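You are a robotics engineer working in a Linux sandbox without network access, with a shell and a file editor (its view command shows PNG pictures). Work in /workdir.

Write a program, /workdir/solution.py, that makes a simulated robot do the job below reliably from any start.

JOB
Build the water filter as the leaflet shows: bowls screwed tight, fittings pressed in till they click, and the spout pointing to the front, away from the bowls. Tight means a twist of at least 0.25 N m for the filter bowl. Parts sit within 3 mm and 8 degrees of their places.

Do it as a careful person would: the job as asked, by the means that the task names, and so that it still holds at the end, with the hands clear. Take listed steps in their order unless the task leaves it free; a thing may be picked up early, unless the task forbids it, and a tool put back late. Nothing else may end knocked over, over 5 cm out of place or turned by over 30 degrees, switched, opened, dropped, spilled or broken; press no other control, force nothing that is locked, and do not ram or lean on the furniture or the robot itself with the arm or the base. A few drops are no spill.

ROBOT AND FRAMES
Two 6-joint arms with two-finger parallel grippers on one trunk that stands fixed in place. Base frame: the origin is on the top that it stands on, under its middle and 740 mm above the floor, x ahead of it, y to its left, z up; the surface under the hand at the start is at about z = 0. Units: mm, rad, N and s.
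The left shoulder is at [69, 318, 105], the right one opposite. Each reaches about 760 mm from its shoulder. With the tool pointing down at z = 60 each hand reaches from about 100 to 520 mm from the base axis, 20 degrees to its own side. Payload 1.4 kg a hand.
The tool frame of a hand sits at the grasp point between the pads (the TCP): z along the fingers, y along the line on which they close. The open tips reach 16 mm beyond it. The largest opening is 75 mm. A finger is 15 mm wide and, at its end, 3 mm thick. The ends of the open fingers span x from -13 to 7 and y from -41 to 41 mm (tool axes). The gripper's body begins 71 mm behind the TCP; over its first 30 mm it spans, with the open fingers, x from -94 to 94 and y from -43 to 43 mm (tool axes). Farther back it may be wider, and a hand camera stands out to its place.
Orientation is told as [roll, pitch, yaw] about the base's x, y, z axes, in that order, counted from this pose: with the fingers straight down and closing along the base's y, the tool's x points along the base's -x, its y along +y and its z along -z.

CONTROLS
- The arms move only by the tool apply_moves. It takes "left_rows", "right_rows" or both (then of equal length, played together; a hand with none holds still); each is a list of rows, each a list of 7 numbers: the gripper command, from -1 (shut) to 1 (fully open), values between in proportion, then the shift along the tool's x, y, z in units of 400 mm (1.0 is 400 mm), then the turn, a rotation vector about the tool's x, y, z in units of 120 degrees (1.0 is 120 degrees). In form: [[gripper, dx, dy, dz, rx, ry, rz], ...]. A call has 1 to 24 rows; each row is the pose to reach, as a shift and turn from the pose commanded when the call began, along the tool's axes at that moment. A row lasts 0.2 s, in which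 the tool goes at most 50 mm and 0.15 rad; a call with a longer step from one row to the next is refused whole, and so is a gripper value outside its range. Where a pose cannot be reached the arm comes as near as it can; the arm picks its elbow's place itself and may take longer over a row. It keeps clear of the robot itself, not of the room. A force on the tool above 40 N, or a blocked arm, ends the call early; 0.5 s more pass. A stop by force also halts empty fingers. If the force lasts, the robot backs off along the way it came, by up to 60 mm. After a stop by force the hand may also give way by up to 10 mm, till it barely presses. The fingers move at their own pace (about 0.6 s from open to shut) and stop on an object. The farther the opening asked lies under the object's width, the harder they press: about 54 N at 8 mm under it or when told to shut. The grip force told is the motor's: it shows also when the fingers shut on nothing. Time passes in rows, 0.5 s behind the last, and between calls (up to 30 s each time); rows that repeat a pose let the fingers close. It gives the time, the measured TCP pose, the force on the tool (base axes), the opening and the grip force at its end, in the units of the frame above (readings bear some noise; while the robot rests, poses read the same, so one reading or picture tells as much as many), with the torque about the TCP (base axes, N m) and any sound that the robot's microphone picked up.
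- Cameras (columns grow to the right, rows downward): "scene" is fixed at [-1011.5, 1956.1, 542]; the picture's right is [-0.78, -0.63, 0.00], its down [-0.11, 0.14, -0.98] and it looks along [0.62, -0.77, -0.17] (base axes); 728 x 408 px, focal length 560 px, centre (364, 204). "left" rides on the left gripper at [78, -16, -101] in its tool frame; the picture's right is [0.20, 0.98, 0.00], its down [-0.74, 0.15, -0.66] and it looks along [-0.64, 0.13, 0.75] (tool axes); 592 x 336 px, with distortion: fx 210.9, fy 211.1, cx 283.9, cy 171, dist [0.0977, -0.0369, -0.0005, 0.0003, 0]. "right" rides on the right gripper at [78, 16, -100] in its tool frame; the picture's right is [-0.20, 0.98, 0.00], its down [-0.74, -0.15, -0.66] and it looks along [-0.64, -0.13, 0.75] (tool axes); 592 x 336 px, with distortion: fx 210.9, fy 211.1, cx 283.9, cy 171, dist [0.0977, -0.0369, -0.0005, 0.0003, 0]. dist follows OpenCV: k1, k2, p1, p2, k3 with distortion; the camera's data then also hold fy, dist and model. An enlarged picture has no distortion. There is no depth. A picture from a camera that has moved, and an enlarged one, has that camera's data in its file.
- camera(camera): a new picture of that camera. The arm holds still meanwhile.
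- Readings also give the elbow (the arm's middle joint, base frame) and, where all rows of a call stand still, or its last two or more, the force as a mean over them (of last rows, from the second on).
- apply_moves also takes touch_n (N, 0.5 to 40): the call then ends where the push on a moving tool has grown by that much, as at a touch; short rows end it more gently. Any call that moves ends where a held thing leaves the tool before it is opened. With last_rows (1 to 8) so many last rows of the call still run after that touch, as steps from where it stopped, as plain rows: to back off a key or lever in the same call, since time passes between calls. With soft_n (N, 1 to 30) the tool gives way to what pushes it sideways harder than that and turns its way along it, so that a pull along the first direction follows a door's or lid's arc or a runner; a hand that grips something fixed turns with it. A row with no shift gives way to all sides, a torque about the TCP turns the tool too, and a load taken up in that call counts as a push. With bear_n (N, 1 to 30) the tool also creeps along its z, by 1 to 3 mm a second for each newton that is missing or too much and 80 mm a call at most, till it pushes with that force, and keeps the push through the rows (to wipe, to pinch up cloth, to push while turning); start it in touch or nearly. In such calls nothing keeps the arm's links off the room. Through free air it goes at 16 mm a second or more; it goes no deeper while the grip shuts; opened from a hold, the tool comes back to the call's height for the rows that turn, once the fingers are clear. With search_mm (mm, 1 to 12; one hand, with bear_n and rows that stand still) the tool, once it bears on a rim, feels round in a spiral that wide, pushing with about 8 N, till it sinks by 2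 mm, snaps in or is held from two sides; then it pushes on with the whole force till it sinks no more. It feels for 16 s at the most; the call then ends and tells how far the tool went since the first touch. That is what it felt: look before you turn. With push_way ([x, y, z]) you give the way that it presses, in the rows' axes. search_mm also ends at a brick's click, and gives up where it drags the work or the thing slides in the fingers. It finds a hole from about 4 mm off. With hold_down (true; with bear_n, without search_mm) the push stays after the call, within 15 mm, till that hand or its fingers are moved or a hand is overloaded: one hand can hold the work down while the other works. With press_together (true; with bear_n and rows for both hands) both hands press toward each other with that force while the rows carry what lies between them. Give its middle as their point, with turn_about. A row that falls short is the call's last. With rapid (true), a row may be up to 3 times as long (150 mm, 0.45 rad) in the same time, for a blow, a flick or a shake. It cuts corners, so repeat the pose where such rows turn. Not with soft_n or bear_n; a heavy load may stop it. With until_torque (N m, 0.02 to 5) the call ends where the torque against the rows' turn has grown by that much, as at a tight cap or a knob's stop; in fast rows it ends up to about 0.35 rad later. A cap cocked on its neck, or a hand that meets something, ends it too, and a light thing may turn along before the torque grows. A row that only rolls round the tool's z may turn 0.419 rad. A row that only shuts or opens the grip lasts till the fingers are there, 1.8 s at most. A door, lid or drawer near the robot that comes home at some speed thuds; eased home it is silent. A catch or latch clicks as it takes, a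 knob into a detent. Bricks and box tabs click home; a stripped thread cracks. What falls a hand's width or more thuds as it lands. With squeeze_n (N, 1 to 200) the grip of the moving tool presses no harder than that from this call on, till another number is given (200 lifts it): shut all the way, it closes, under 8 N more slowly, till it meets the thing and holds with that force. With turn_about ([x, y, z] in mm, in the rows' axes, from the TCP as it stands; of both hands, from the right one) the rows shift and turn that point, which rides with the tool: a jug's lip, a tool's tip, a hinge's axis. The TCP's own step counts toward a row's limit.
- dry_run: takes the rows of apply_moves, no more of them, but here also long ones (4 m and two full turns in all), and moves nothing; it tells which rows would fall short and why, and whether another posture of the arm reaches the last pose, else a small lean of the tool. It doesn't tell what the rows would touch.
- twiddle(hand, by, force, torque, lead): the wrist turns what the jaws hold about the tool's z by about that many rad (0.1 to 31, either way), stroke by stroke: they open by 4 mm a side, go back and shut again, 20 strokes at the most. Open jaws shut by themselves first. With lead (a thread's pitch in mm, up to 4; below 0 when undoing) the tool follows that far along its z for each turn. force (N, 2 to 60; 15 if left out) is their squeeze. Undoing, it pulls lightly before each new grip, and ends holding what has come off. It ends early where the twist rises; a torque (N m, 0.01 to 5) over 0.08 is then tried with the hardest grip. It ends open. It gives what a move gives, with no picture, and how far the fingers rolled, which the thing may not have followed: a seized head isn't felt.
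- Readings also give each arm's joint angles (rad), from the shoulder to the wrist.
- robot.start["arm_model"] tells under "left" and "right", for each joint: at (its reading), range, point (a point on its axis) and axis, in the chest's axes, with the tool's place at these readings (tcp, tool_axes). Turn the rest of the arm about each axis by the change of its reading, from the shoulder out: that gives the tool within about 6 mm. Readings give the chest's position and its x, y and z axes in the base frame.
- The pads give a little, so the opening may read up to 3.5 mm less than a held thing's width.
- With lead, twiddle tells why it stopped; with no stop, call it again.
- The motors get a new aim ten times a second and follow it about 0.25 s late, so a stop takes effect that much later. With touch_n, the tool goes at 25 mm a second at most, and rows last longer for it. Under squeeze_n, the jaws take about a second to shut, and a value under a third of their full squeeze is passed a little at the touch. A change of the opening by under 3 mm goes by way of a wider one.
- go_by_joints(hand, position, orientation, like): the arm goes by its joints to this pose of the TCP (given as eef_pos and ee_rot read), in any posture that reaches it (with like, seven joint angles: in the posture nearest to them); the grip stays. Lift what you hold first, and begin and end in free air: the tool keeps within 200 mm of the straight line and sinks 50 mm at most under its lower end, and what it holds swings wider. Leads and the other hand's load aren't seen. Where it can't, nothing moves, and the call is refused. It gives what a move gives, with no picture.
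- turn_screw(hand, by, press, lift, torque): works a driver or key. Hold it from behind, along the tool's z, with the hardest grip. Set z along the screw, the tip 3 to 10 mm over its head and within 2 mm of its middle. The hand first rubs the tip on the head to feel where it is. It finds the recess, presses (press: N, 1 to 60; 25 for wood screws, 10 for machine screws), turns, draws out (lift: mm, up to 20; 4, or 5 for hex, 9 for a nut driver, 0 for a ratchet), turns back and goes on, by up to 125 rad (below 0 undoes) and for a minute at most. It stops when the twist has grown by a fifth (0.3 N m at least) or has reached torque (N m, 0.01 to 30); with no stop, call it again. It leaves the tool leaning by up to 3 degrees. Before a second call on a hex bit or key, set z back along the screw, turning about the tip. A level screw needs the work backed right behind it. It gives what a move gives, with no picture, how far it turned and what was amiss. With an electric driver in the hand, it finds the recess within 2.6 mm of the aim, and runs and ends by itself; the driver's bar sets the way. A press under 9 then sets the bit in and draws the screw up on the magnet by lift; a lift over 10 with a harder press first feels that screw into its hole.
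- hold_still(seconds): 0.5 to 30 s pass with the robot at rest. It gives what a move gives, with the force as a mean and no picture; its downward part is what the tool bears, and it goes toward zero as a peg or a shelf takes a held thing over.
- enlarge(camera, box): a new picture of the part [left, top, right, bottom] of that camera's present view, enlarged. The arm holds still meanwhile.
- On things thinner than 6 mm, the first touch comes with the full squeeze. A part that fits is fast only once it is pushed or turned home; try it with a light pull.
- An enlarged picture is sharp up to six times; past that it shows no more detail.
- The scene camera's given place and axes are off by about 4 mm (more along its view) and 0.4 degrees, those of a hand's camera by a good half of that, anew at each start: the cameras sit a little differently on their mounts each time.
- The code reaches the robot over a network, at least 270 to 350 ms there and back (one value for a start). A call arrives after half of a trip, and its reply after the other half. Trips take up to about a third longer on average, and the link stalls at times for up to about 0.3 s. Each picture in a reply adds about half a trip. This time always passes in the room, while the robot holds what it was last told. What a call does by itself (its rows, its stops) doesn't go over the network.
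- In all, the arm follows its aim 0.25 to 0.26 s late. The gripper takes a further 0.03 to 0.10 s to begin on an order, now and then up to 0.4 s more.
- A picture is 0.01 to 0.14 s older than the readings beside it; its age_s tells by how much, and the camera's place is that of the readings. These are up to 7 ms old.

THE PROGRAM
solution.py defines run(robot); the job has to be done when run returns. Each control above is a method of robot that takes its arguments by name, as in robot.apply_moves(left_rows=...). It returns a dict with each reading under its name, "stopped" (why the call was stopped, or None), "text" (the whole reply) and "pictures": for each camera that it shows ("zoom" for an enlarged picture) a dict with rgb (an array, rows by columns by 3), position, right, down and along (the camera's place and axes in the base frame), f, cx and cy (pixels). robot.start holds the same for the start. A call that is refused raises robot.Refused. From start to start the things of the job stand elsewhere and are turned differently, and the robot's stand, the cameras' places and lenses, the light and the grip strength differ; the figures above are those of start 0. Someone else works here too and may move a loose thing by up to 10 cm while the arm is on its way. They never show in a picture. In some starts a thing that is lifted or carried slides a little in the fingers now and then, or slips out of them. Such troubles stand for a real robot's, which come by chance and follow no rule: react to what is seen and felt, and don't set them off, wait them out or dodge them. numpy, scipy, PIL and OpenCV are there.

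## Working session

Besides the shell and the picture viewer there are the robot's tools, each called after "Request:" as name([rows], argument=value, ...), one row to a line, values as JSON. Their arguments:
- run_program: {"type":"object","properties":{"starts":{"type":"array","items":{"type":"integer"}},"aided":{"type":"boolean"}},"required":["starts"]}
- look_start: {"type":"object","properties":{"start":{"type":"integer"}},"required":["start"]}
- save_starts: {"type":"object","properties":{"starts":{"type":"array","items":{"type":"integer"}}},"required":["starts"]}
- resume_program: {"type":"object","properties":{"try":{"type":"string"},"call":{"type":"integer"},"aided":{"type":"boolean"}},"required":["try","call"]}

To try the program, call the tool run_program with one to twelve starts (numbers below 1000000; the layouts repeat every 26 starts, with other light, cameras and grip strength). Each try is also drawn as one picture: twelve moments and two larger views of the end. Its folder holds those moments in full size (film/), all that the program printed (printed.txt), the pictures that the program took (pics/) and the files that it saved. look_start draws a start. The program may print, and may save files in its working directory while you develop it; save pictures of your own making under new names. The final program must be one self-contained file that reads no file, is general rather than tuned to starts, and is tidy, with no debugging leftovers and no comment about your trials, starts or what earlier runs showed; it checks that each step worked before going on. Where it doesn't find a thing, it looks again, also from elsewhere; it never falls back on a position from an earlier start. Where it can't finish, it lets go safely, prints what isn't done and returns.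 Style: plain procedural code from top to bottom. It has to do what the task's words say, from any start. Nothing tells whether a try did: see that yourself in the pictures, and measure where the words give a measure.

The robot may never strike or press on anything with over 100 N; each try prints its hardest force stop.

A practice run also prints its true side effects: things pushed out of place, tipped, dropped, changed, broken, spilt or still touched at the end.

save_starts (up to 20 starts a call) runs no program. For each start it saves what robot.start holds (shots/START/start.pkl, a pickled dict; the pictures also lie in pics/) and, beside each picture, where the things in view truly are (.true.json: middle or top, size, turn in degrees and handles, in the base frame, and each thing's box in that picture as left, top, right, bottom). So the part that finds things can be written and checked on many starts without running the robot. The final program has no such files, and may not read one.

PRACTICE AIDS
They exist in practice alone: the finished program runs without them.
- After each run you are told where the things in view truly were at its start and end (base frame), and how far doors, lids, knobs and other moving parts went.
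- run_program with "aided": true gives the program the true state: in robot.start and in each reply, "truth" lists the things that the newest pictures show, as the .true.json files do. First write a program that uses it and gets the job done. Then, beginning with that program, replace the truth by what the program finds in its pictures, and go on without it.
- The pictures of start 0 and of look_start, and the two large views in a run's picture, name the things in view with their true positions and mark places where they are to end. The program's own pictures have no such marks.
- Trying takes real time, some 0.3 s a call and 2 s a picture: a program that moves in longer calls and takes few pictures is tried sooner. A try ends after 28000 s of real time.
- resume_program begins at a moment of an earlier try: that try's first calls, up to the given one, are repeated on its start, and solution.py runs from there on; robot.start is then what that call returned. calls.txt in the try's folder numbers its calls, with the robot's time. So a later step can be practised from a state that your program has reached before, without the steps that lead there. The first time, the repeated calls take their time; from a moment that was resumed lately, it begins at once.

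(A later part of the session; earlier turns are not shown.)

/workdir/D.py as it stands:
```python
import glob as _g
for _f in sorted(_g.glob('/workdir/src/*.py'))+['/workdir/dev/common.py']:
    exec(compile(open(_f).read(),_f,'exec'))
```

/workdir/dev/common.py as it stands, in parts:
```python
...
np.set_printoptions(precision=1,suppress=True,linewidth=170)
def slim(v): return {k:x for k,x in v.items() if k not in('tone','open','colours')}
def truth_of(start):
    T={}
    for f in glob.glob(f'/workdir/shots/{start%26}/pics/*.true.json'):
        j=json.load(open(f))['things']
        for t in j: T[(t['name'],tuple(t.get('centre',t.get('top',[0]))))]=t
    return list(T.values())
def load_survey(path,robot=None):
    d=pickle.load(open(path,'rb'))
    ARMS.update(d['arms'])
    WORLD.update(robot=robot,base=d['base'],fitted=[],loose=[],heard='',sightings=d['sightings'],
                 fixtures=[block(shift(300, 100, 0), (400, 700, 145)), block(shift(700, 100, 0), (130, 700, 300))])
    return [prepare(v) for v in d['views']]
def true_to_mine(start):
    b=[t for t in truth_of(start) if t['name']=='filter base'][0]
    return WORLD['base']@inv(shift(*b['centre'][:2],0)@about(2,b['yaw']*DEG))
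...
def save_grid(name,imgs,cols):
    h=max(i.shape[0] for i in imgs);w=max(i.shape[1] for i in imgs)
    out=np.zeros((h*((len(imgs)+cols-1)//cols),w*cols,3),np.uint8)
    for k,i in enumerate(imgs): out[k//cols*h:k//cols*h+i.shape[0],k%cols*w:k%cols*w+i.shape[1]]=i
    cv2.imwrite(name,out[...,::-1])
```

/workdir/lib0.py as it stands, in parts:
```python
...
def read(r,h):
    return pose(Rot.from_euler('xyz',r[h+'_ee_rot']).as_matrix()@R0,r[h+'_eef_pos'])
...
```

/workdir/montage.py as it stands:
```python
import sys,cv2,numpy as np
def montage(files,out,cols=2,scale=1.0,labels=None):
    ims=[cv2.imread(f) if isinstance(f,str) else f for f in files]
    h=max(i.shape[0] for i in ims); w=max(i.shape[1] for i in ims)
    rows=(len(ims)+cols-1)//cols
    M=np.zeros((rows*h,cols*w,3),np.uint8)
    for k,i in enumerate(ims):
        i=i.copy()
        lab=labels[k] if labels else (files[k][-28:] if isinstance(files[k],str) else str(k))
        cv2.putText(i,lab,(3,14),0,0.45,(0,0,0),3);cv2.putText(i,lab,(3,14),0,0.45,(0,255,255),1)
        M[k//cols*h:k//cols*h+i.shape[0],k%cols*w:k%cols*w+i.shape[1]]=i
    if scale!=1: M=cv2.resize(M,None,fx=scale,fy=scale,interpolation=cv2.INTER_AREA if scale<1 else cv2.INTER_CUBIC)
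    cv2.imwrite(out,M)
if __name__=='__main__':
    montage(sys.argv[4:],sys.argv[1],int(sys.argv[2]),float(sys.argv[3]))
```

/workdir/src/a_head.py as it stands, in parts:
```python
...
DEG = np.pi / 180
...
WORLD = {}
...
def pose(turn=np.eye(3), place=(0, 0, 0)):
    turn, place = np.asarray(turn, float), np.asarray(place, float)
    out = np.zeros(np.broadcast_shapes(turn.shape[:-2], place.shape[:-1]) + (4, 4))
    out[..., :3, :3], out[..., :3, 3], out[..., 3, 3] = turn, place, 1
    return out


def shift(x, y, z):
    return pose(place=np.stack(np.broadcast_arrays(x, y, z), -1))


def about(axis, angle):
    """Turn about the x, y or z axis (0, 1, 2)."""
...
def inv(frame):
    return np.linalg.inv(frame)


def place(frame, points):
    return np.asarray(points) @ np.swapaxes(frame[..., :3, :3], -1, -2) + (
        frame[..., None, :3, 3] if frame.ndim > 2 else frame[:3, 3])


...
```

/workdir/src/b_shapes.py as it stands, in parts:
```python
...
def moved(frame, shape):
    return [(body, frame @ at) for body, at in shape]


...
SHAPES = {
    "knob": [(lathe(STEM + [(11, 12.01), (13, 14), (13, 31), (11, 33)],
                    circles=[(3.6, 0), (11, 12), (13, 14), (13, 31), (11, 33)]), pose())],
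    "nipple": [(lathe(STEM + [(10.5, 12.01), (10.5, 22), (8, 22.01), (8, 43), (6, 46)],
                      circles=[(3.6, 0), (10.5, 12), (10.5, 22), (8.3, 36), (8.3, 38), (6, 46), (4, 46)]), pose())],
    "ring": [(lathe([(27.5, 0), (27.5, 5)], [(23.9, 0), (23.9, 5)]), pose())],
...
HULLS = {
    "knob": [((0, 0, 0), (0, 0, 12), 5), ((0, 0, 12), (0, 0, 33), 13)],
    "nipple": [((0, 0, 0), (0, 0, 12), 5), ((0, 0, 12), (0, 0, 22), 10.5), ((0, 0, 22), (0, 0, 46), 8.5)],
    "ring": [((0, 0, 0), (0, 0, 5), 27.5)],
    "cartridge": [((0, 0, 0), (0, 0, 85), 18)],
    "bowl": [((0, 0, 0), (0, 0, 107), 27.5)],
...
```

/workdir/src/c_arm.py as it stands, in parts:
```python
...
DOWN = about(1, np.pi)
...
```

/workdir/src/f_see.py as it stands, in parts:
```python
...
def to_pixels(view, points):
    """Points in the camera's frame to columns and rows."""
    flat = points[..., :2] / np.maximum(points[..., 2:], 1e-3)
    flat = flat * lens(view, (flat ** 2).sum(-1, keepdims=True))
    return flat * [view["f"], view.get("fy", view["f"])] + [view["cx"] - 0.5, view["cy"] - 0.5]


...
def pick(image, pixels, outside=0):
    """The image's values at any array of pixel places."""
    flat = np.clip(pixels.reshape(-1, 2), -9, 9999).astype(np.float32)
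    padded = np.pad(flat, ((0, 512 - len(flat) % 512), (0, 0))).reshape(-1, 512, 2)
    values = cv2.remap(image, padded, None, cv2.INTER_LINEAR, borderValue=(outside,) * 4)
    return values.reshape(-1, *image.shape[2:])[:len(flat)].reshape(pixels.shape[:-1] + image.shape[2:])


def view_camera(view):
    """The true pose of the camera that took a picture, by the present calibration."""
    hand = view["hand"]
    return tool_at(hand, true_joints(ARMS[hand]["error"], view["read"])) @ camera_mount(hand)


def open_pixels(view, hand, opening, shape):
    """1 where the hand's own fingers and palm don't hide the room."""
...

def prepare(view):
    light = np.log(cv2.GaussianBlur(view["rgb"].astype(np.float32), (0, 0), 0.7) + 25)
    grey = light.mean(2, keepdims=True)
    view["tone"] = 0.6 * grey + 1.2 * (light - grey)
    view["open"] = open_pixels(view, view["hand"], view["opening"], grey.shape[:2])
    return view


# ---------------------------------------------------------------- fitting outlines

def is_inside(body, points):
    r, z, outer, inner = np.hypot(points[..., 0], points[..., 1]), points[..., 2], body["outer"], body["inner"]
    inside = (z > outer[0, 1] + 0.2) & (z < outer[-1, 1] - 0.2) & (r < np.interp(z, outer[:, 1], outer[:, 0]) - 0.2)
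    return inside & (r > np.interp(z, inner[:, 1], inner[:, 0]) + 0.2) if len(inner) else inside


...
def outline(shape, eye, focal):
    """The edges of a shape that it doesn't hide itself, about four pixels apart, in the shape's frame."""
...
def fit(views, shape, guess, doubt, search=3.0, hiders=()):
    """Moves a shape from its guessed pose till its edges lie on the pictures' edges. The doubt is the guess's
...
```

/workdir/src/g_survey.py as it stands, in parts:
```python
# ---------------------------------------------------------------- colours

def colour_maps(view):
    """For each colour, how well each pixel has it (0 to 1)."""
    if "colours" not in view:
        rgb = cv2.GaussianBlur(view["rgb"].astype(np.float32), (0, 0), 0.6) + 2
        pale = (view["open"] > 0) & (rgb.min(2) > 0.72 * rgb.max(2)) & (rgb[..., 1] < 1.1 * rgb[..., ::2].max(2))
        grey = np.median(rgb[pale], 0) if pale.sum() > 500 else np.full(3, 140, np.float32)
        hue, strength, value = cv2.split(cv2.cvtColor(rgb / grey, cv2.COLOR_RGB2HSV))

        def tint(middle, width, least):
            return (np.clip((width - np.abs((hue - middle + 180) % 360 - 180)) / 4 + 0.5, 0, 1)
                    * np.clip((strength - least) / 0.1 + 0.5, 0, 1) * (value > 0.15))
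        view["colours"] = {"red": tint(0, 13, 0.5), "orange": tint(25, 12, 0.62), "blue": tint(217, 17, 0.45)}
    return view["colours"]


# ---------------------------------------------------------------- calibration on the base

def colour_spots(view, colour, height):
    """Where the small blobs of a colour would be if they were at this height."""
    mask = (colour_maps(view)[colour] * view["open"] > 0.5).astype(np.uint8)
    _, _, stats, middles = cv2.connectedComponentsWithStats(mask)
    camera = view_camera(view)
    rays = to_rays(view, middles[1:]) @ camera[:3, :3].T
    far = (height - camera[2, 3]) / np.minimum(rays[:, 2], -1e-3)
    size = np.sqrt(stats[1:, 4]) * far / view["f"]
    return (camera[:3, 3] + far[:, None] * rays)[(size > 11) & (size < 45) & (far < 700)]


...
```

View /workdir/tmp/m.png

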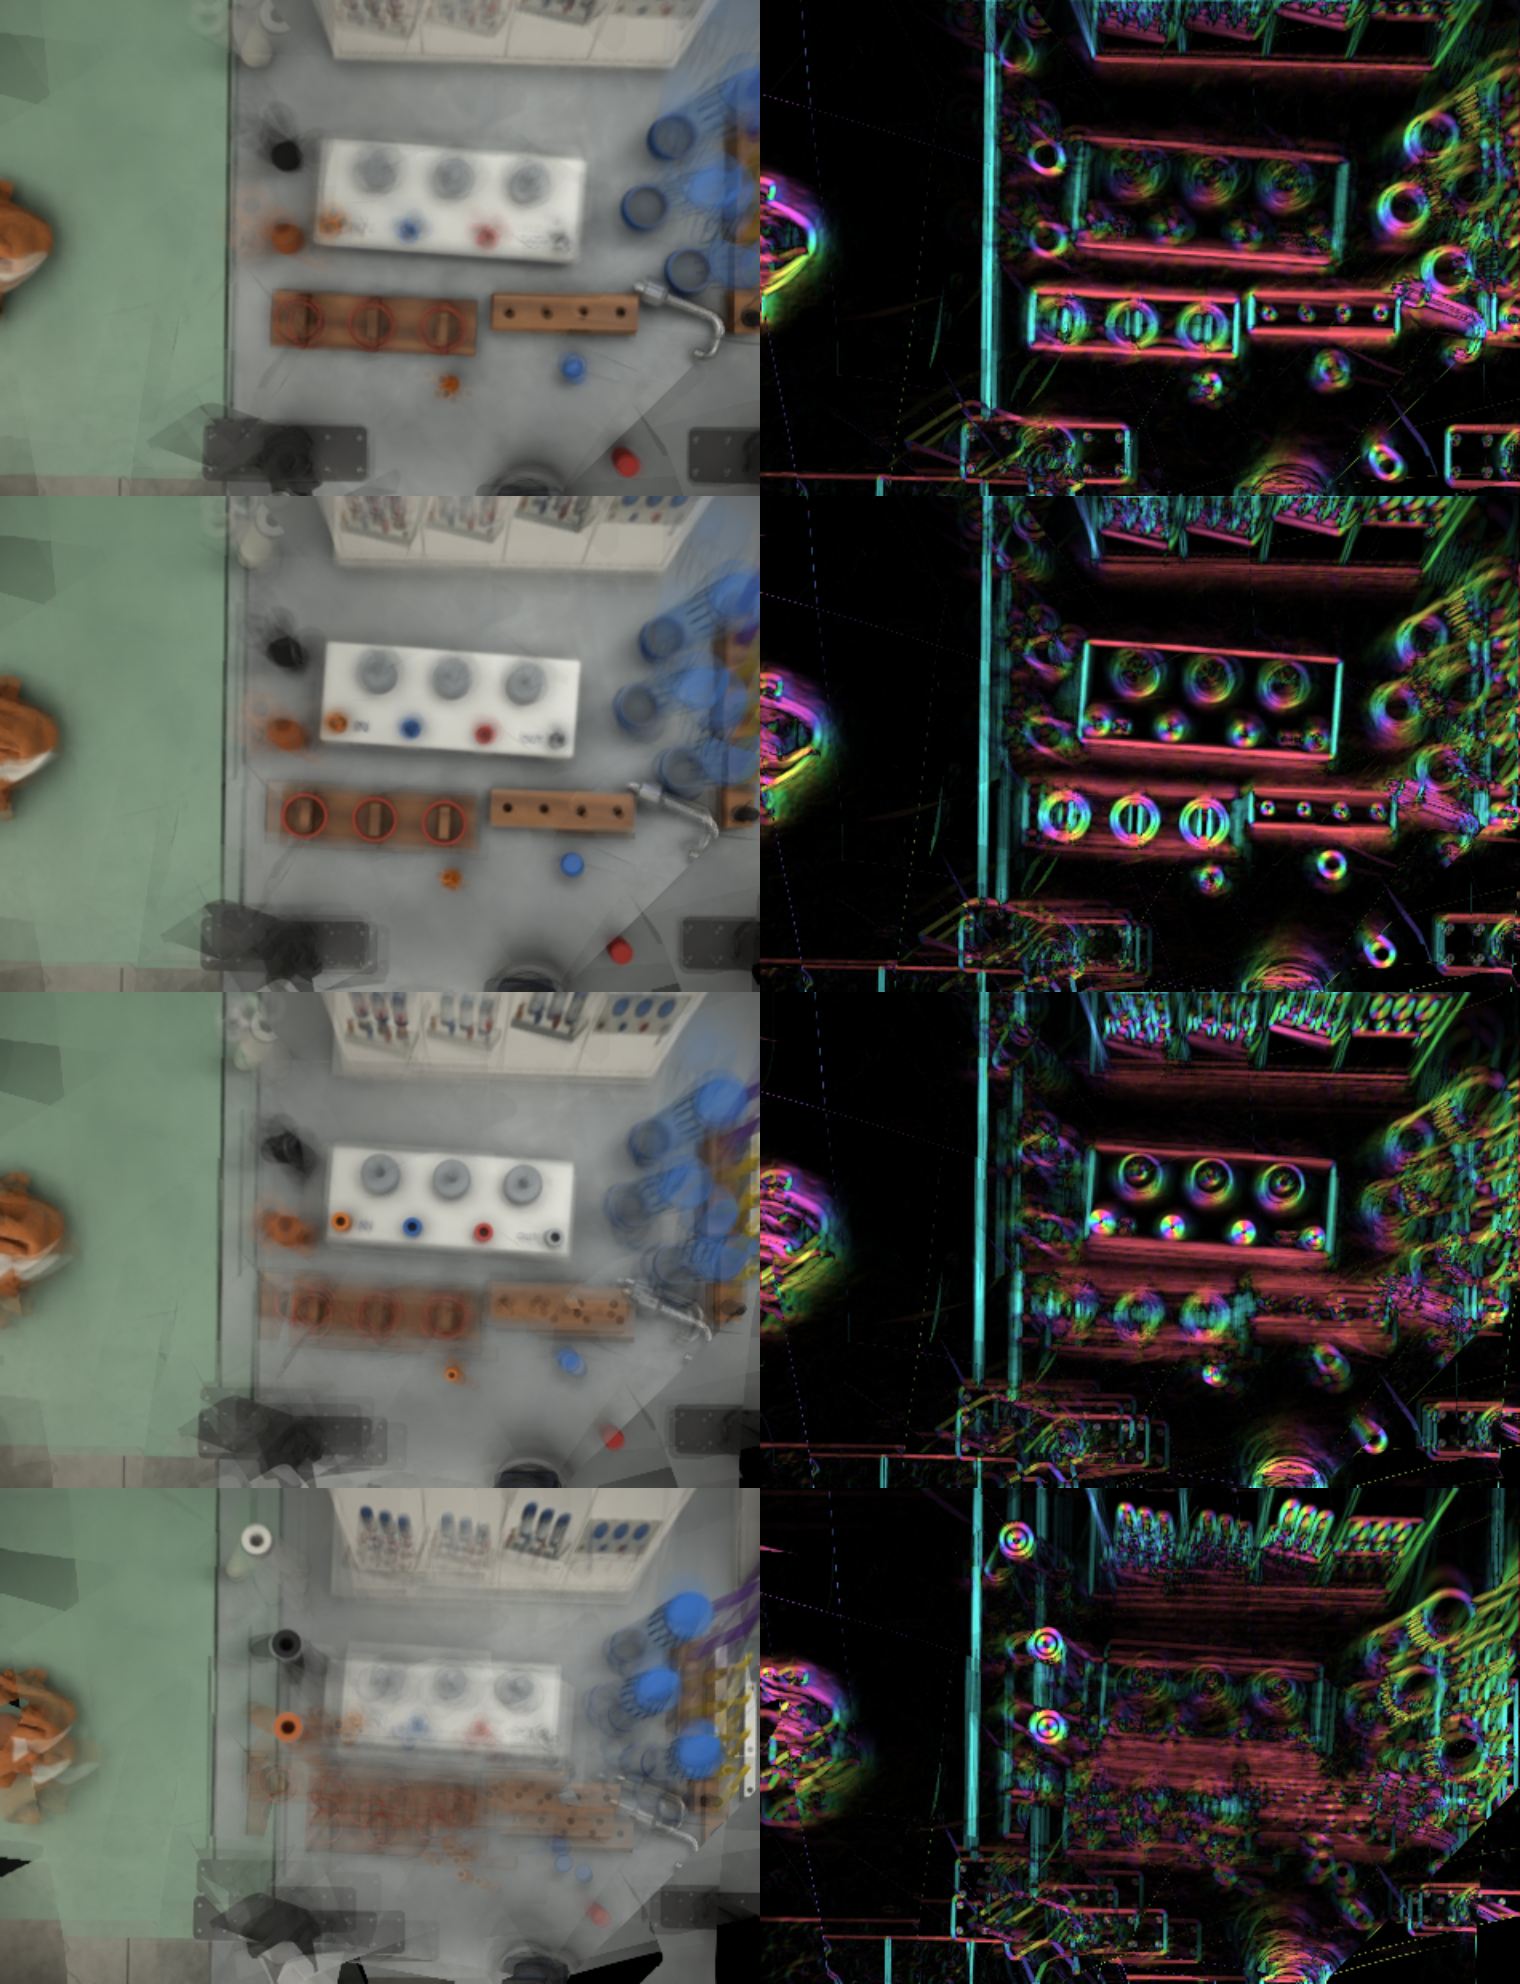

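```bash
cd /workdir && python3 - <<'E'
s=open('src/g_survey.py').read()
a=s.index('def colour_maps(view):');b=s.index('# ---------------------------------------------------------------- calibration on the base')
s=s[:a]+'''def colour_map(balanced, colour):
    """How well each pixel has a colour (0 to 1), in a picture where the table's grey is 1."""
    hue, strength, value = cv2.split(cv2.cvtColor(balanced, cv2.COLOR_RGB2HSV))

    def over(x, limit, soft):
        return np.clip((x - limit) / soft + 0.5, 0, 1)
    if colour == "black":
        return over(-value, -0.6, 0.15) * over(-strength, -0.35, 0.1)
    if colour == "white":
        return over(value, 1.1, 0.2) * over(-strength, -0.2, 0.1)
    if colour == "chrome":
        return over(value, 0.55, 0.2) * over(-strength, -0.35, 0.2)
    middle, width, least = TINTS[colour]
    return over(-np.abs((hue - middle + 180) % 360 - 180), -width, 4) * over(strength, least, 0.1) * (value > 0.15)


'''+s[b:]
s=s.replace('''# ---------------------------------------------------------------- colours
''','''# ---------------------------------------------------------------- colours

# Hue, its tolerance, and the least saturation.
TINTS = {"red": (0, 13, 0.5), "orange": (25, 12, 0.62), "blue": (217, 17, 0.45), "wood": (25, 14, 0.4),
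         "yellow": (52, 14, 0.55), "purple": (275, 25, 0.45)}

''')
s=s.replace('colour_maps(view)[colour]','colour_map(view["balanced"], colour)')
open('src/g_survey.py','w').write(s)
s=open('src/f_see.py').read()
a=s.index('def prepare(view):');b=s.index('# ---------------------------------------------------------------- fitting outlines')
s=s[:a]+'''def prepare(view):
    """Adds to a picture its unhidden part, the tones in which edges are sought, and its balanced colours."""
    rgb = cv2.GaussianBlur(view["rgb"].astype(np.float32), (0, 0), 0.7) + 2
    view["open"] = open_pixels(view, view["hand"], view["opening"], rgb.shape[:2])
    light = np.log(rgb + 23)
    grey = light.mean(2, keepdims=True)
    view["tone"] = 0.6 * grey + 1.2 * (light - grey)
    pale = (view["open"] > 0) & (rgb.min(2) > 0.72 * rgb.max(2)) & (rgb[..., 1] < 1.1 * rgb[..., ::2].max(2))
    view["balanced"] = rgb / (np.median(rgb[pale], 0) if pale.sum() > 500 else 140)
    return view


'''+s[b:]
open('src/f_see.py','w').write(s)
s=open('dev/common.py').read()
s=s.replace("'colours')","'colours','balanced')")
open('dev/common.py','w').write(s)
E
cat > src/h_find.py <<'E'
# ---------------------------------------------------------------- finding things
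# The pictures are laid onto level planes. What really is at a plane's height comes out sharp there.

CELL = 2.0
LYING = about(1, np.pi / 2)
# The ways in which each kind can rest: its pose over the spot, and in how many headings to try it.
RESTS = {
    "knob": [(pose(), 1), (shift(0, 0, 33) @ DOWN, 1), (shift(-22, 0, 13) @ LYING, 24)],
    "nipple": [(pose(), 1), (shift(0, 0, 46) @ DOWN, 1), (shift(-23, 0, 11.5) @ LYING @ about(1, 4 * DEG), 24)],
    "ring": [(shift(0, 0, z), 1) for z in (20, 8, 0)],
    "cartridge": [(pose(), 1), (shift(-42, 0, 18) @ LYING, 36)],
    "bowl": [(pose(), 1), (shift(0, 0, 107) @ DOWN, 1), (shift(-53, 0, 27.3) @ LYING, 36)],
    "spout": [(shift(0, 0, 7), 24)] + [(shift(-65, 0, 15) @ about(1, 94.5 * DEG) @ about(2, a), 48) for a in (0, np.pi)],
}


def chart(views, low, high):
    """An area of the table, with the pictures that show it."""
    xs, ys = (np.arange(a, b, CELL) for a, b in zip(low, high))
    return {"views": [(view, view_camera(view)) for view in views], "planes": {},
            "spots": np.stack(np.meshgrid(xs, ys, indexing="ij"), -1)}


def lay_out(area, points):
    """At a grid of points: the edges that the pictures agree on (as doubled angles), and their mean colour."""
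    edges, colour, total = 0, 0, 0.03
    for view, camera in area["views"]:
        local = place(inv(camera), points).astype(np.float32)
        far, pixels = np.linalg.norm(local, axis=-1), to_pixels(view, local)
        weight = (cv2.erode(pick(view["open"], pixels), np.ones((3, 3))) * (local[..., 2] > 30)
                  * np.clip(300 / far, 0, 1) ** 2 * np.clip((camera[2, 3] - points[..., 2]) / far, 0, 1) ** 3)[..., None]
        tone = pick(view["tone"], pixels)
        dx, dy = cv2.Sobel(tone, -1, 0, 1) / 8, cv2.Sobel(tone, -1, 1, 0) / 8
        doubled = np.stack([(dx * dx - dy * dy).sum(2), 2 * (dx * dy).sum(2)], -1)
        edges = edges + weight * doubled / (np.linalg.norm(doubled, axis=-1, keepdims=True) + 0.06 ** 2)
        colour, total = colour + weight * pick(view["balanced"], pixels), total + weight
    return (edges / total).astype(np.float32), ((colour + 0.03) / total).astype(np.float32)


def level(area, height, what):
    """One layer of the plane at a height: a colour's map, or a component (0, 1) of the edges."""
    height, planes = 6.5 * round(height / 6.5), area["planes"]
    if height not in planes:
        edges, colour = lay_out(area, np.insert(area["spots"], 2, height, axis=-1))
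        planes[height] = {0: edges[..., 0].copy(), 1: edges[..., 1].copy(), "rgb": colour}
    if what not in planes[height]:
        planes[height][what] = colour_map(planes[height]["rgb"], what)
    return planes[height][what]


def gather(area, points, what, weights):
    """For each spot, the weighted mean of a layer at these points round it."""
    size = area["spots"].shape[:2]
    total = np.zeros(size, np.float32)
    for (x, y, z), weight in zip(points, weights):
        to, source = zip(*((slice(max(-k, 0), n - max(k, 0)), slice(max(k, 0), n + min(k, 0)))
                           for k, n in zip((round(x / CELL), round(y / CELL)), size)))
        total[to] += np.float32(weight / len(points)) * level(area, z, what)[source]
    return total


def thin_out(count, most):
    return np.unique(np.linspace(0, count - 1, most).astype(int))


def top_marks(shape):
    """Seen from above: points and directions of a shape's edges, and points on its surface."""
    points, directions = outline(shape, np.array([0.1, 0, 3000]), 4000)
    keep = (np.abs(directions[:, 2]) < 0.7) & (points[:, 2] > points[:, 2].max() - 30)
    keep = np.nonzero(keep)[0][thin_out(keep.sum(), 60)]
    axes = [np.arange(points[:, k].min(), points[:, k].max(), 1.5) for k in (0, 1)] + [np.arange(145, -1, -2.0)]
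    grid = np.stack(np.meshgrid(*axes, indexing="ij"), -1)
    inside = np.any([is_inside(body, place(inv(at), grid)) for body, at in shape], 0)
    i, j = np.nonzero(ndimage.binary_erosion(inside.any(2), np.ones((2, 2))))
    surface = grid[i, j, inside[i, j].argmax(1)]
    return points[keep], directions[keep], surface[thin_out(len(surface), 24)]


def candidates(area, kind, colour, floor=0.0):
    """The best matches for a part, in every way that it can rest: (score, pose), best first."""
    found = []
    for rest, headings in RESTS[kind]:
        rest = shift(0, 0, floor) @ rest
        points, directions, surface = top_marks(moved(rest, SHAPES[kind]))
        best, best_turn = 0, 0
        for turn in np.arange(headings) * 2 * np.pi / headings:
            doubled = 2 * (np.arctan2(directions[:, 1], directions[:, 0]) + turn)
            turned = place(about(2, turn), points)
            score = gather(area, turned, 0, -np.cos(doubled)) + gather(area, turned, 1, -np.sin(doubled))
            score = score * gather(area, place(about(2, turn), surface), colour, np.ones(len(surface)))
            best, best_turn = np.maximum(best, score), np.where(score > best, turn, best_turn)
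        for i, j in zip(*np.nonzero((best == ndimage.maximum_filter(best, 11)) & (best > 0.08))):
            found.append((best[i, j], shift(*area["spots"][i, j], 0) @ about(2, best_turn[i, j]) @ rest))
    return sorted(found, key=lambda match: -match[0])


E
cat > t.py <<'E'
from D import *
NAMES={'hose nipple':('nipple','orange'),'blue knob':('knob','blue'),'red knob':('knob','red'),'seal ring':('ring','red'),'sediment cartridge':('cartridge','white'),'carbon cartridge':('cartridge','black'),'ceramic cartridge':('cartridge','orange'),'filter bowl':('bowl','blue'),'spout':('spout','chrome')}
CEN={'nipple':(0,0,23),'knob':(0,0,16.5),'ring':(0,0,2.5),'cartridge':(0,0,42.5),'bowl':(0,0,53.5),'spout':(0,-22.5,65.5)}
for k in map(int,sys.argv[1:]):
    views=load_survey(f'runs/011_start{k}/survey.pkl');M=true_to_mine(k);T=truth_of(k)
    t=time.time();area=chart(views,(-40,-300),(660,700));print('start',k)
    for n,(kind,col) in NAMES.items():
        c=candidates(area,kind,col);tr=[place(M,x['centre']) for x in T if x['name']==n]
        o=[]
        for s,p in c:
            ce=place(p,CEN[kind]);b=place(inv(WORLD['base']),ce)
            if abs(b[0])<155 and abs(b[1])<60: continue
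            d=min([np.linalg.norm(ce-x) for x in tr]+[999])
            o.append('%.2f/%s/t%d'%(s,'%.0f'%d if d<30 else '(%d,%d)'%tuple(ce[:2]),round(np.arccos(p[2,2])/DEG)))
        print('  ',n[:12],*o[:7 if len(tr)>1 else 4])
    print(time.time()-t)
E
python3 t.py 9 14 & python3 t.py 0 > tmp/o; wait; cat tmp/o
```

```text
start 9
   hose nipple 0.42/(142,96)/t180 0.37/(142,96)/t0 0.17/(371,654)/t94 0.12/(322,598)/t180
   blue knob 0.68/5/t0 0.49/8/t180 0.26/14/t90 0.14/(391,-232)/t90
   red knob 0.61/6/t0 0.59/14/t180 0.38/18/t90 0.11/(202,116)/t90
   seal ring 0.77/4/t0 0.76/3/t0 0.73/5/t0 0.64/13/t0 0.57/14/t0 0.24/15/t0 0.22/22/t0
   sediment car 0.63/5/t0 0.17/(556,90)/t90 0.16/(550,-112)/t90 0.16/(554,199)/t90
   carbon cartr 0.73/3/t0 0.26/(3,7)/t90 0.22/(12,0)/t0 0.17/(60,278)/t0
   ceramic cart 0.44/4/t0 0.13/(330,630)/t90 0.11/(344,650)/t90 0.11/(309,654)/t90
   filter bowl 0.73/6/t0 0.71/4/t0 0.70/6/t0 0.23/(349,-210)/t90 0.14/(455,-242)/t90 0.13/6/t180 0.12/(263,-244)/t90
   spout 0.79/(281,-274)/t0 0.79/(264,-274)/t0 0.76/(282,-274)/t0 0.73/(259,-272)/t0
17.84895896911621
start 14
   hose nipple 0.34/5/t180 0.22/5/t0 0.11/14/t94 0.10/(542,508)/t180
   blue knob 0.58/7/t180 0.24/10/t90 0.21/8/t0 0.12/(460,-28)/t90
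   red knob 0.58/8/t0 0.46/10/t180 0.29/15/t90 0.13/(242,449)/t90
   seal ring 0.75/6/t0 0.73/4/t0 0.70/5/t0 0.60/15/t0 0.52/14/t0 0.35/22/t0 0.32/14/t0
   sediment car 0.64/6/t0 0.14/(564,74)/t90 0.14/(18,-239)/t90 0.13/(558,180)/t90
   carbon cartr 0.74/4/t0 0.26/25/t90 0.23/(31,-8)/t90 0.22/(5,6)/t90
   ceramic cart 0.16/3/t0
   filter bowl 0.76/5/t0 0.75/6/t0 0.66/5/t0 0.22/5/t180 0.18/6/t180 0.18/(431,-70)/t90 0.18/(438,-90)/t90
   spout 0.87/(246,-276)/t0 0.86/(278,-276)/t0 0.78/(276,-265)/t0 0.77/(356,-158)/t0
14.989166021347046
start 0
   hose nipple 0.32/8/t180 0.19/8/t0 0.17/(98,460)/t180 0.17/(98,460)/t0
   blue knob 0.63/7/t0 0.38/9/t180 0.23/14/t90 0.11/(608,105)/t90
   red knob 0.66/7/t0 0.56/9/t180 0.28/15/t90 0.13/(247,532)/t90
   seal ring 0.71/3/t0 0.68/5/t0 0.61/5/t0 0.58/15/t0 0.50/15/t0 0.41/16/t0 0.21/24/t0
   sediment car 0.71/5/t0 0.18/(554,467)/t90 0.17/(170,640)/t90 0.16/(78,638)/t90
   carbon cartr 0.74/5/t0 0.29/(1,-6)/t90 0.25/(118,-274)/t0 0.20/(50,-274)/t0
   ceramic cart 0.43/8/t0 0.11/(95,468)/t90 0.08/25/t90
   filter bowl 0.76/4/t0 0.75/6/t0 0.72/5/t0 0.21/4/t180 0.15/(583,140)/t90 0.15/6/t180 0.14/5/t180
   spout 0.93/(236,-259)/t0 0.93/(236,-248)/t0 0.92/(266,-264)/t0 0.91/(266,-269)/t0
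17.777376174926758
```

```bash
cd /workdir && cat > t2.py <<'E'
from D import *
P={'hose nipple':[(7,0,22),(-7,0,22),(0,7,22),(0,-7,22)],'blue knob':[(0,0,22)],'red knob':[(0,0,22)],'seal ring':[(25.7*np.cos(a),25.7*np.sin(a),25) for a in range(6)],
'sediment cartridge':[(13,0,85),(-13,0,85)],'carbon cartridge':[(13,0,85),(-13,0,85)],'ceramic cartridge':[(13,0,85),(-13,0,85)],'filter bowl':[(0,0,107)],'glass peg':[(0,0,70)],'corner post':[(0,0,45)]}
R={n:[] for n in list(P)+['wood','deck']}
for k in [0,1,2,3,4,9,12,14,22,25]:
    views=load_survey(f'runs/011_start{k}/survey.pkl');M=true_to_mine(k);T=truth_of(k)
    area=chart(views,(0,0),(10,10))
    for n in R:
        t=[x for x in T if x['name']==({'wood':'seal ring','deck':'filter base'}.get(n,n))]
        if not t: continue
        c=t[0]['centre'];pts=place(M,np.array(P.get(n,[(0,-40,8) if n=='wood' else (0,0,32)]),float)+[c[0],c[1],0])
        if n=='deck': pts=place(WORLD['base'],[(0,-30,32)])
        g=pts[:,None]+np.zeros((1,3,1))
        col=lay_out(area,g)[1][:,1].mean(0)
        h=cv2.cvtColor(col[None,None],cv2.COLOR_RGB2HSV)[0,0]
        R[n].append('%3.0f/%.2f/%.2f'%tuple(h))
for n,r in R.items(): print('%-10s'%n[:10],*r)
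E
python3 t2.py
```

```text
hose nippl  22/0.51/1.10  20/0.59/0.86  23/0.53/1.09  22/0.59/0.85  22/0.63/0.86  21/0.55/1.00  24/0.66/1.04  22/0.63/0.95  21/0.56/0.90
blue knob  218/0.61/1.06 219/0.60/1.05 218/0.60/1.14 219/0.57/1.25 218/0.64/1.16 219/0.56/0.99 219/0.57/1.22 218/0.64/1.10
red knob     3/0.66/1.08 358/0.60/1.22   2/0.68/0.98   2/0.58/1.13   2/0.62/1.24   2/0.65/0.94   1/0.64/1.15   1/0.62/0.87 357/0.47/1.38
seal ring   12/0.48/0.81   9/0.51/0.82  12/0.49/0.83  10/0.55/0.84  12/0.54/0.75  11/0.58/0.83  11/0.53/0.82  12/0.50/0.73  12/0.50/0.72  12/0.51/0.84
sediment c  31/0.05/1.49   1/0.07/1.51  25/0.05/1.47  20/0.04/1.45  31/0.06/1.42  32/0.06/1.35  30/0.06/1.34 353/0.04/1.31  34/0.08/1.53  32/0.07/1.45
carbon car 241/0.01/0.38 283/0.06/0.39 314/0.02/0.39 268/0.04/0.37 123/0.01/0.41 295/0.02/0.37 286/0.02/0.38 291/0.03/0.36 225/0.03/0.38 247/0.04/0.40
ceramic ca  17/0.46/0.67  18/0.55/1.13  19/0.59/1.24  19/0.58/1.10  20/0.60/1.20  20/0.63/1.31  20/0.61/1.26  20/0.58/1.10  20/0.64/1.29  19/0.54/1.16
filter bow 218/0.61/1.20 218/0.66/1.21 218/0.54/1.41 217/0.52/1.33 217/0.62/1.26 217/0.64/1.42 217/0.62/1.42 218/0.61/1.12 218/0.60/1.37 218/0.57/1.32
glass peg  280/0.33/0.69 271/0.36/0.72 276/0.41/0.75 265/0.44/0.82 271/0.39/0.81 270/0.23/0.81
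corner pos  42/0.44/1.00  40/0.64/0.87  43/0.62/1.10  47/0.50/0.85  44/0.56/0.91  41/0.42/1.09  41/0.65/0.96
wood        21/0.44/0.84  17/0.41/0.70  21/0.44/0.82  21/0.41/0.70  22/0.43/0.72  22/0.45/0.75  20/0.43/0.74  17/0.44/0.74  22/0.44/0.71  20/0.43/0.75
deck        18/0.02/1.44 346/0.03/1.41  35/0.01/1.49  25/0.01/1.40  30/0.04/1.48  28/0.03/1.52  20/0.02/1.54  23/0.02/1.33  25/0.03/1.45  28/0.05/1.60
```

```bash
cd /workdir && python3 - <<'E'
s=open('src/g_survey.py').read()
s=s.replace('''TINTS = {"red": (0, 13, 0.5), "orange": (25, 12, 0.62), "blue": (217, 17, 0.45), "wood": (25, 14, 0.4),
         "yellow": (52, 14, 0.55), "purple": (275, 25, 0.45)}''','''TINTS = {"red": (0, 13, 0.45), "orange": (24, 11, 0.52), "blue": (217, 17, 0.42), "wood": (22, 12, 0.3),
         "yellow": (46, 10, 0.42), "purple": (272, 25, 0.25)}''')
open('src/g_survey.py','w').write(s)
s=open('src/h_find.py').read()
s=s.replace("keep = (np.abs(directions[:, 2]) < 0.7) & (points[:, 2] > points[:, 2].max() - 30)","keep = np.abs(directions[:, 2]) < 0.7")
s+='''def middle_of(kind, frame):
    return place(frame, np.mean([HULLS[kind][0][0], HULLS[kind][-1][1]], 0))


def fit_part(views, kind, frame, doubt, search=3.0, hiders=()):
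    """As fit, with the doubt along and about the room's axes, round the part's middle."""
    middle = pose(place=middle_of(kind, frame))
    result = fit(views, moved(inv(middle) @ frame, SHAPES[kind]), middle, doubt, search, hiders)
    return dict(result, pose=result["pose"] @ inv(middle) @ frame)


def best_views(area, point, count=5):
    worth = []
    for view, camera in area["views"]:
        local = place(inv(camera), point + 15 * np.vstack([np.eye(3), -np.eye(3)]))
        worth.append(pick(view["open"], to_pixels(view, local)).mean() * view["f"] / np.linalg.norm(local[0]))
    return [area["views"][k][0] for k in np.argsort(worth)[::-1][:count] if worth[k] > 0.3 * max(worth)]


'''
open('src/h_find.py','w').write(s)
s=open('t.py').read()
s=s.replace("o.append('%.2f/%s/t%d'%(s,","""if len(o)>=(8 if kind=='spout' else 5 if len(tr)>1 else 3): break
            r=fit_part(best_views(area,ce),kind,p,(4,4,2,.02,.02,.15),3)
            o.append('%.2f*%.2f/%s/t%d'%(s,r['score'],""").replace("*o[:7 if len(tr)>1 else 4]","*o")
open('t.py','w').write(s)
E
python3 t.py 9 14 & python3 t.py 0 12 > tmp/o; wait; cat tmp/o
```

```text
start 9
   hose nipple 0.60*0.61/(142,96)/t0 0.52*0.45/(142,96)/t180 0.24*0.35/(371,654)/t94
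   blue knob 0.69*0.52/5/t0 0.42*0.28/7/t180 0.26*0.34/14/t90
   red knob 0.62*0.61/7/t0 0.53*0.35/14/t180 0.39*0.35/18/t90
   seal ring 0.77*0.64/4/t0 0.76*0.61/3/t0 0.75*0.63/5/t0 0.64*0.56/13/t0 0.57*0.57/14/t0
   sediment car 0.54*0.63/5/t0 0.17*0.38/(556,90)/t90 0.16*0.24/(550,-112)/t90
   carbon cartr 0.63*0.70/3/t0 0.26*0.20/(3,7)/t90 0.20*0.17/(14,0)/t0
   ceramic cart 0.67*0.68/3/t0 0.18*0.24/(328,632)/t90 0.18*0.17/(310,655)/t90
   filter bowl 0.69*0.43/6/t0 0.68*0.49/4/t0 0.64*0.49/6/t0 0.20*0.25/(351,-212)/t90 0.13*0.38/6/t180
   spout 0.38*0.39/3/t94 0.34*0.19/(165,-32)/t0 0.33*0.21/(246,-272)/t0 0.33*0.22/(283,-274)/t0 0.29*0.12/(46,-142)/t0 0.28*0.20/(275,-256)/t0 0.27*0.11/(60,-85)/t0 0.26*0.17/(237,0)/t94
18.24697995185852
start 14
   hose nipple 0.59*0.56/5/t0 0.58*0.45/5/t180 0.15*0.18/(542,510)/t0
   blue knob 0.60*0.59/7/t180 0.25*0.35/10/t90 0.24*0.44/8/t0
   red knob 0.71*0.67/8/t0 0.46*0.28/12/t180 0.32*0.27/15/t90
   seal ring 0.77*0.54/7/t0 0.75*0.63/4/t0 0.70*0.62/5/t0 0.63*0.42/15/t0 0.53*0.50/14/t0
   sediment car 0.54*0.67/6/t0 0.14*0.24/(564,74)/t90 0.14*0.29/(18,-239)/t90
   carbon cartr 0.64*0.67/4/t0 0.26*0.26/25/t90 0.23*0.13/(31,-8)/t90
   ceramic cart 0.58*0.68/5/t0
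   filter bowl 0.66*0.51/6/t0 0.64*0.47/5/t0 0.56*0.43/6/t0 0.28*0.30/6/t180 0.22*0.37/6/t180
   spout 0.46*0.53/3/t0 0.38*0.38/(246,-269)/t0 0.38*0.34/(246,-276)/t0 0.37*0.36/(334,-158)/t0 0.35*0.23/(334,-188)/t0 0.35*0.55/(276,-269)/t0 0.34*0.19/(386,-186)/t0 0.33*0.19/(254,-108)/t0
16.716136932373047
start 0
   hose nipple 0.58*0.47/8/t180 0.58*0.52/8/t0 0.28*0.13/(100,460)/t180
   blue knob 0.63*0.53/7/t0 0.33*0.22/9/t180 0.24*0.23/14/t90
   red knob 0.67*0.47/8/t0 0.51*0.27/9/t180 0.28*0.27/13/t90
   seal ring 0.72*0.59/5/t0 0.71*0.52/4/t0 0.68*0.58/6/t0 0.59*0.51/15/t0 0.51*0.50/15/t0
   sediment car 0.60*0.55/5/t0 0.18*0.22/(554,467)/t90 0.17*0.29/(170,640)/t90
   carbon cartr 0.64*0.63/5/t0 0.29*0.27/(1,-6)/t90 0.21*0.14/(118,-274)/t0
   ceramic cart 0.72*0.63/8/t0 0.22*0.18/(92,465)/t90 0.15*0.17/25/t90
   filter bowl 0.66*0.55/4/t0 0.65*0.54/5/t0 0.64*0.54/6/t0 0.29*0.37/4/t180 0.18*0.37/6/t180
   spout 0.39*0.36/(250,-270)/t0 0.38*0.44/(220,129)/t0 0.38*0.32/(250,-269)/t0 0.36*0.49/(236,-269)/t0 0.36*0.24/(280,-269)/t0 0.34*0.50/(268,-274)/t0 0.34*0.54/(268,-269)/t0 0.32*0.21/(79,122)/t0
18.31330680847168
start 12
   hose nipple 0.24*0.49/7/t0 0.22*0.41/5/t180 0.19*0.16/(337,680)/t94
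   blue knob 0.66*0.43/5/t0 0.42*0.23/8/t180 0.26*0.21/14/t90
   red knob 0.69*0.60/5/t0 0.47*0.27/7/t180 0.30*0.28/13/t90
   seal ring 0.74*0.48/2/t0 0.72*0.57/4/t0 0.66*0.42/5/t0 0.65*0.42/13/t0 0.58*0.49/14/t0
   sediment car 0.50*0.68/4/t0 0.15*0.27/(348,-274)/t90 0.14*0.22/(390,-274)/t90
   carbon cartr 0.60*0.61/5/t0 0.28*0.13/(18,-4)/t90 0.20*0.12/(6,-4)/t0
   ceramic cart 0.61*0.50/4/t0 0.23*0.23/(308,678)/t0 0.18*0.19/(358,670)/t90
   filter bowl 0.69*0.46/6/t0 0.68*0.45/5/t0 0.65*0.44/6/t0 0.15*0.36/4/t180 0.14*0.33/7/t180
   spout 0.40*0.33/(340,-280)/t0 0.39*0.29/(166,-95)/t94 0.35*0.22/(256,-218)/t0 0.32*0.24/(303,-260)/t0 0.31*0.34/(365,-280)/t0 0.31*0.32/(347,-280)/t0 0.30*0.24/(333,-262)/t0 0.28*0.22/(160,209)/t0
18.010576725006104
```

```bash
cd /workdir && python3 - <<'E'
s=open('src/h_find.py').read()
a=s.index("        best, best_turn = 0, 0");b=s.index("            best, best_turn = np.maximum")
s=s[:a]+'''        lengthwise = np.abs(directions[:, 0]) > np.abs(directions[:, 1])
        best, best_turn = 0, 0
        for turn in np.arange(headings) * 2 * np.pi / headings:
            score = gather(area, place(about(2, turn), surface), colour, np.ones(len(surface)))
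            for group in (lengthwise, ~lengthwise):
                turned = place(about(2, turn), points[group])
                doubled = 2 * (np.arctan2(directions[group, 1], directions[group, 0]) + turn)
                agreement = gather(area, turned, 0, -np.cos(doubled)) + gather(area, turned, 1, -np.sin(doubled))
                score *= np.sqrt(np.maximum(agreement, 0))
'''+s[b:]
open('src/h_find.py','w').write(s)
s=open('t.py').read()
s=s.replace("    for n,(kind,col) in NAMES.items():","    for n,(kind,col) in list(NAMES.items())[-1:]:").replace("8 if kind","6 if kind").replace(";print('start',k)",";print('start',k,end=' ')").replace("    print(time.time()-t)\n","")
open('t.py','w').write(s)
E
python3 t.py 9 14 1 2 3 & python3 t.py 0 12 4 22 25 > tmp/o; wait; cat tmp/o
```

```text
start 9    spout 0.36*0.41/4/t94 0.35*0.19/(165,-34)/t0 0.30*0.11/(60,-85)/t0 0.30*0.25/(242,-272)/t0 0.28*0.09/(49,-98)/t0 0.25*0.14/(146,73)/t0
start 14    spout 0.43*0.53/3/t0 0.33*0.19/(254,-108)/t0 0.32*0.14/(159,76)/t0 0.32*0.15/(128,455)/t0 0.28*0.19/(298,136)/t0 0.28*0.35/(334,-160)/t0
start 1    spout 0.46*0.41/5/t0 0.41*0.26/(296,27)/t0 0.35*0.26/(105,-108)/t0 0.34*0.20/(243,-260)/t0 0.33*0.23/(341,-262)/t0 0.25*0.18/(195,-14)/t0
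start 2    spout 0.39*0.45/(271,-145)/t0 0.38*0.21/(189,71)/t0 0.35*0.21/(384,-268)/t0 0.31*0.19/(148,-168)/t0 0.29*0.13/(310,35)/t0 0.25*0.24/(385,-268)/t0
start 3    spout 0.40*0.23/6/t94 0.37*0.23/(133,-13)/t0 0.29*0.24/(283,-268)/t0 0.26*0.11/(108,75)/t0 0.26*0.23/(195,-264)/t0 0.25*0.21/(175,324)/t0
start 0    spout 0.34*0.21/(79,122)/t0 0.33*0.44/(220,127)/t0 0.32*0.23/(255,-13)/t0 0.29*0.14/(193,65)/t0 0.25*0.18/(146,353)/t0 0.25*0.27/(612,-190)/t94
start 12    spout 0.37*0.29/(166,-93)/t94 0.35*0.22/(256,-218)/t0 0.33*0.33/(340,-280)/t0 0.30*0.22/(160,209)/t0 0.29*0.20/(183,261)/t0 0.25*0.18/(237,-158)/t0
start 4    spout 0.44*0.49/5/t0 0.38*0.26/(271,-37)/t0 0.32*0.22/(133,90)/t0 0.29*0.17/(203,-258)/t0 0.26*0.28/(312,-260)/t0 0.25*0.18/(269,-266)/t0
start 22    spout 0.43*0.37/3/t0 0.38*0.22/(258,-266)/t0 0.37*0.26/(314,60)/t0 0.31*0.22/(306,176)/t0 0.28*0.11/(211,-203)/t0 0.25*0.20/(481,-15)/t0
start 25    spout 0.34*0.43/5/t0 0.33*0.19/(374,45)/t0 0.33*0.20/(158,287)/t0 0.32*0.20/(269,-4)/t0 0.30*0.13/(157,435)/t0 0.26*0.19/(508,-195)/t0
```

```bash
cd /workdir && cat > t2.py <<'E'
from D import *
imgs=[]
for k in map(int,sys.argv[1:]):
    views=load_survey(f'runs/011_start{k}/survey.pkl');M=true_to_mine(k)
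    area=chart(views,(0,0),(10,10))
    S,Y=np.meshgrid(np.arange(330,-20,-2.5),np.arange(800,-700,-2.5),indexing='ij')
    best=[]
    for lean in (25,30,35,40,45,50):
        for x0 in range(470,600,10):
            P=place(M,np.stack([x0+S*np.sin(lean*DEG),Y,S*np.cos(lean*DEG)],-1)[:,60:380])
            G,C=lay_out(area,P);best.append(((G[20:120]**2).sum(-1).mean(),lean,x0))
    best.sort(reverse=True);print(k,[(round(float(a),3),b,c) for a,b,c in best[:5]])
    _,lean,x0=best[0]
    G,C=lay_out(area,place(M,np.stack([x0+S*np.sin(lean*DEG),Y,S*np.cos(lean*DEG)],-1)))
    imgs+=[np.clip(C*140,0,255).astype(np.uint8),np.repeat(np.clip((G**2).sum(-1)*400,0,255)[...,None],3,2).astype(np.uint8)]
save_grid(f'tmp/m{sys.argv[1]}.png',[cv2.resize(i,None,fx=1.5,fy=1.5) for i in imgs],2)
E
python3 t2.py 0 9 & python3 t2.py 1 14; wait; python3 montage.py tmp/m.png 1 1 tmp/m0.png tmp/m1.png
```

```text
1 [(0.074, 30, 560), (0.066, 35, 550), (0.064, 35, 540), (0.064, 25, 570), (0.062, 30, 550)]
14 [(0.093, 30, 550), (0.087, 35, 540), (0.08, 25, 560), (0.076, 40, 530), (0.074, 45, 480)]
0 [(0.093, 30, 550), (0.083, 35, 540), (0.076, 25, 560), (0.074, 35, 530), (0.073, 40, 530)]
9 [(0.09, 30, 550), (0.084, 25, 560), (0.083, 35, 540), (0.08, 30, 560), (0.079, 25, 570)]
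```

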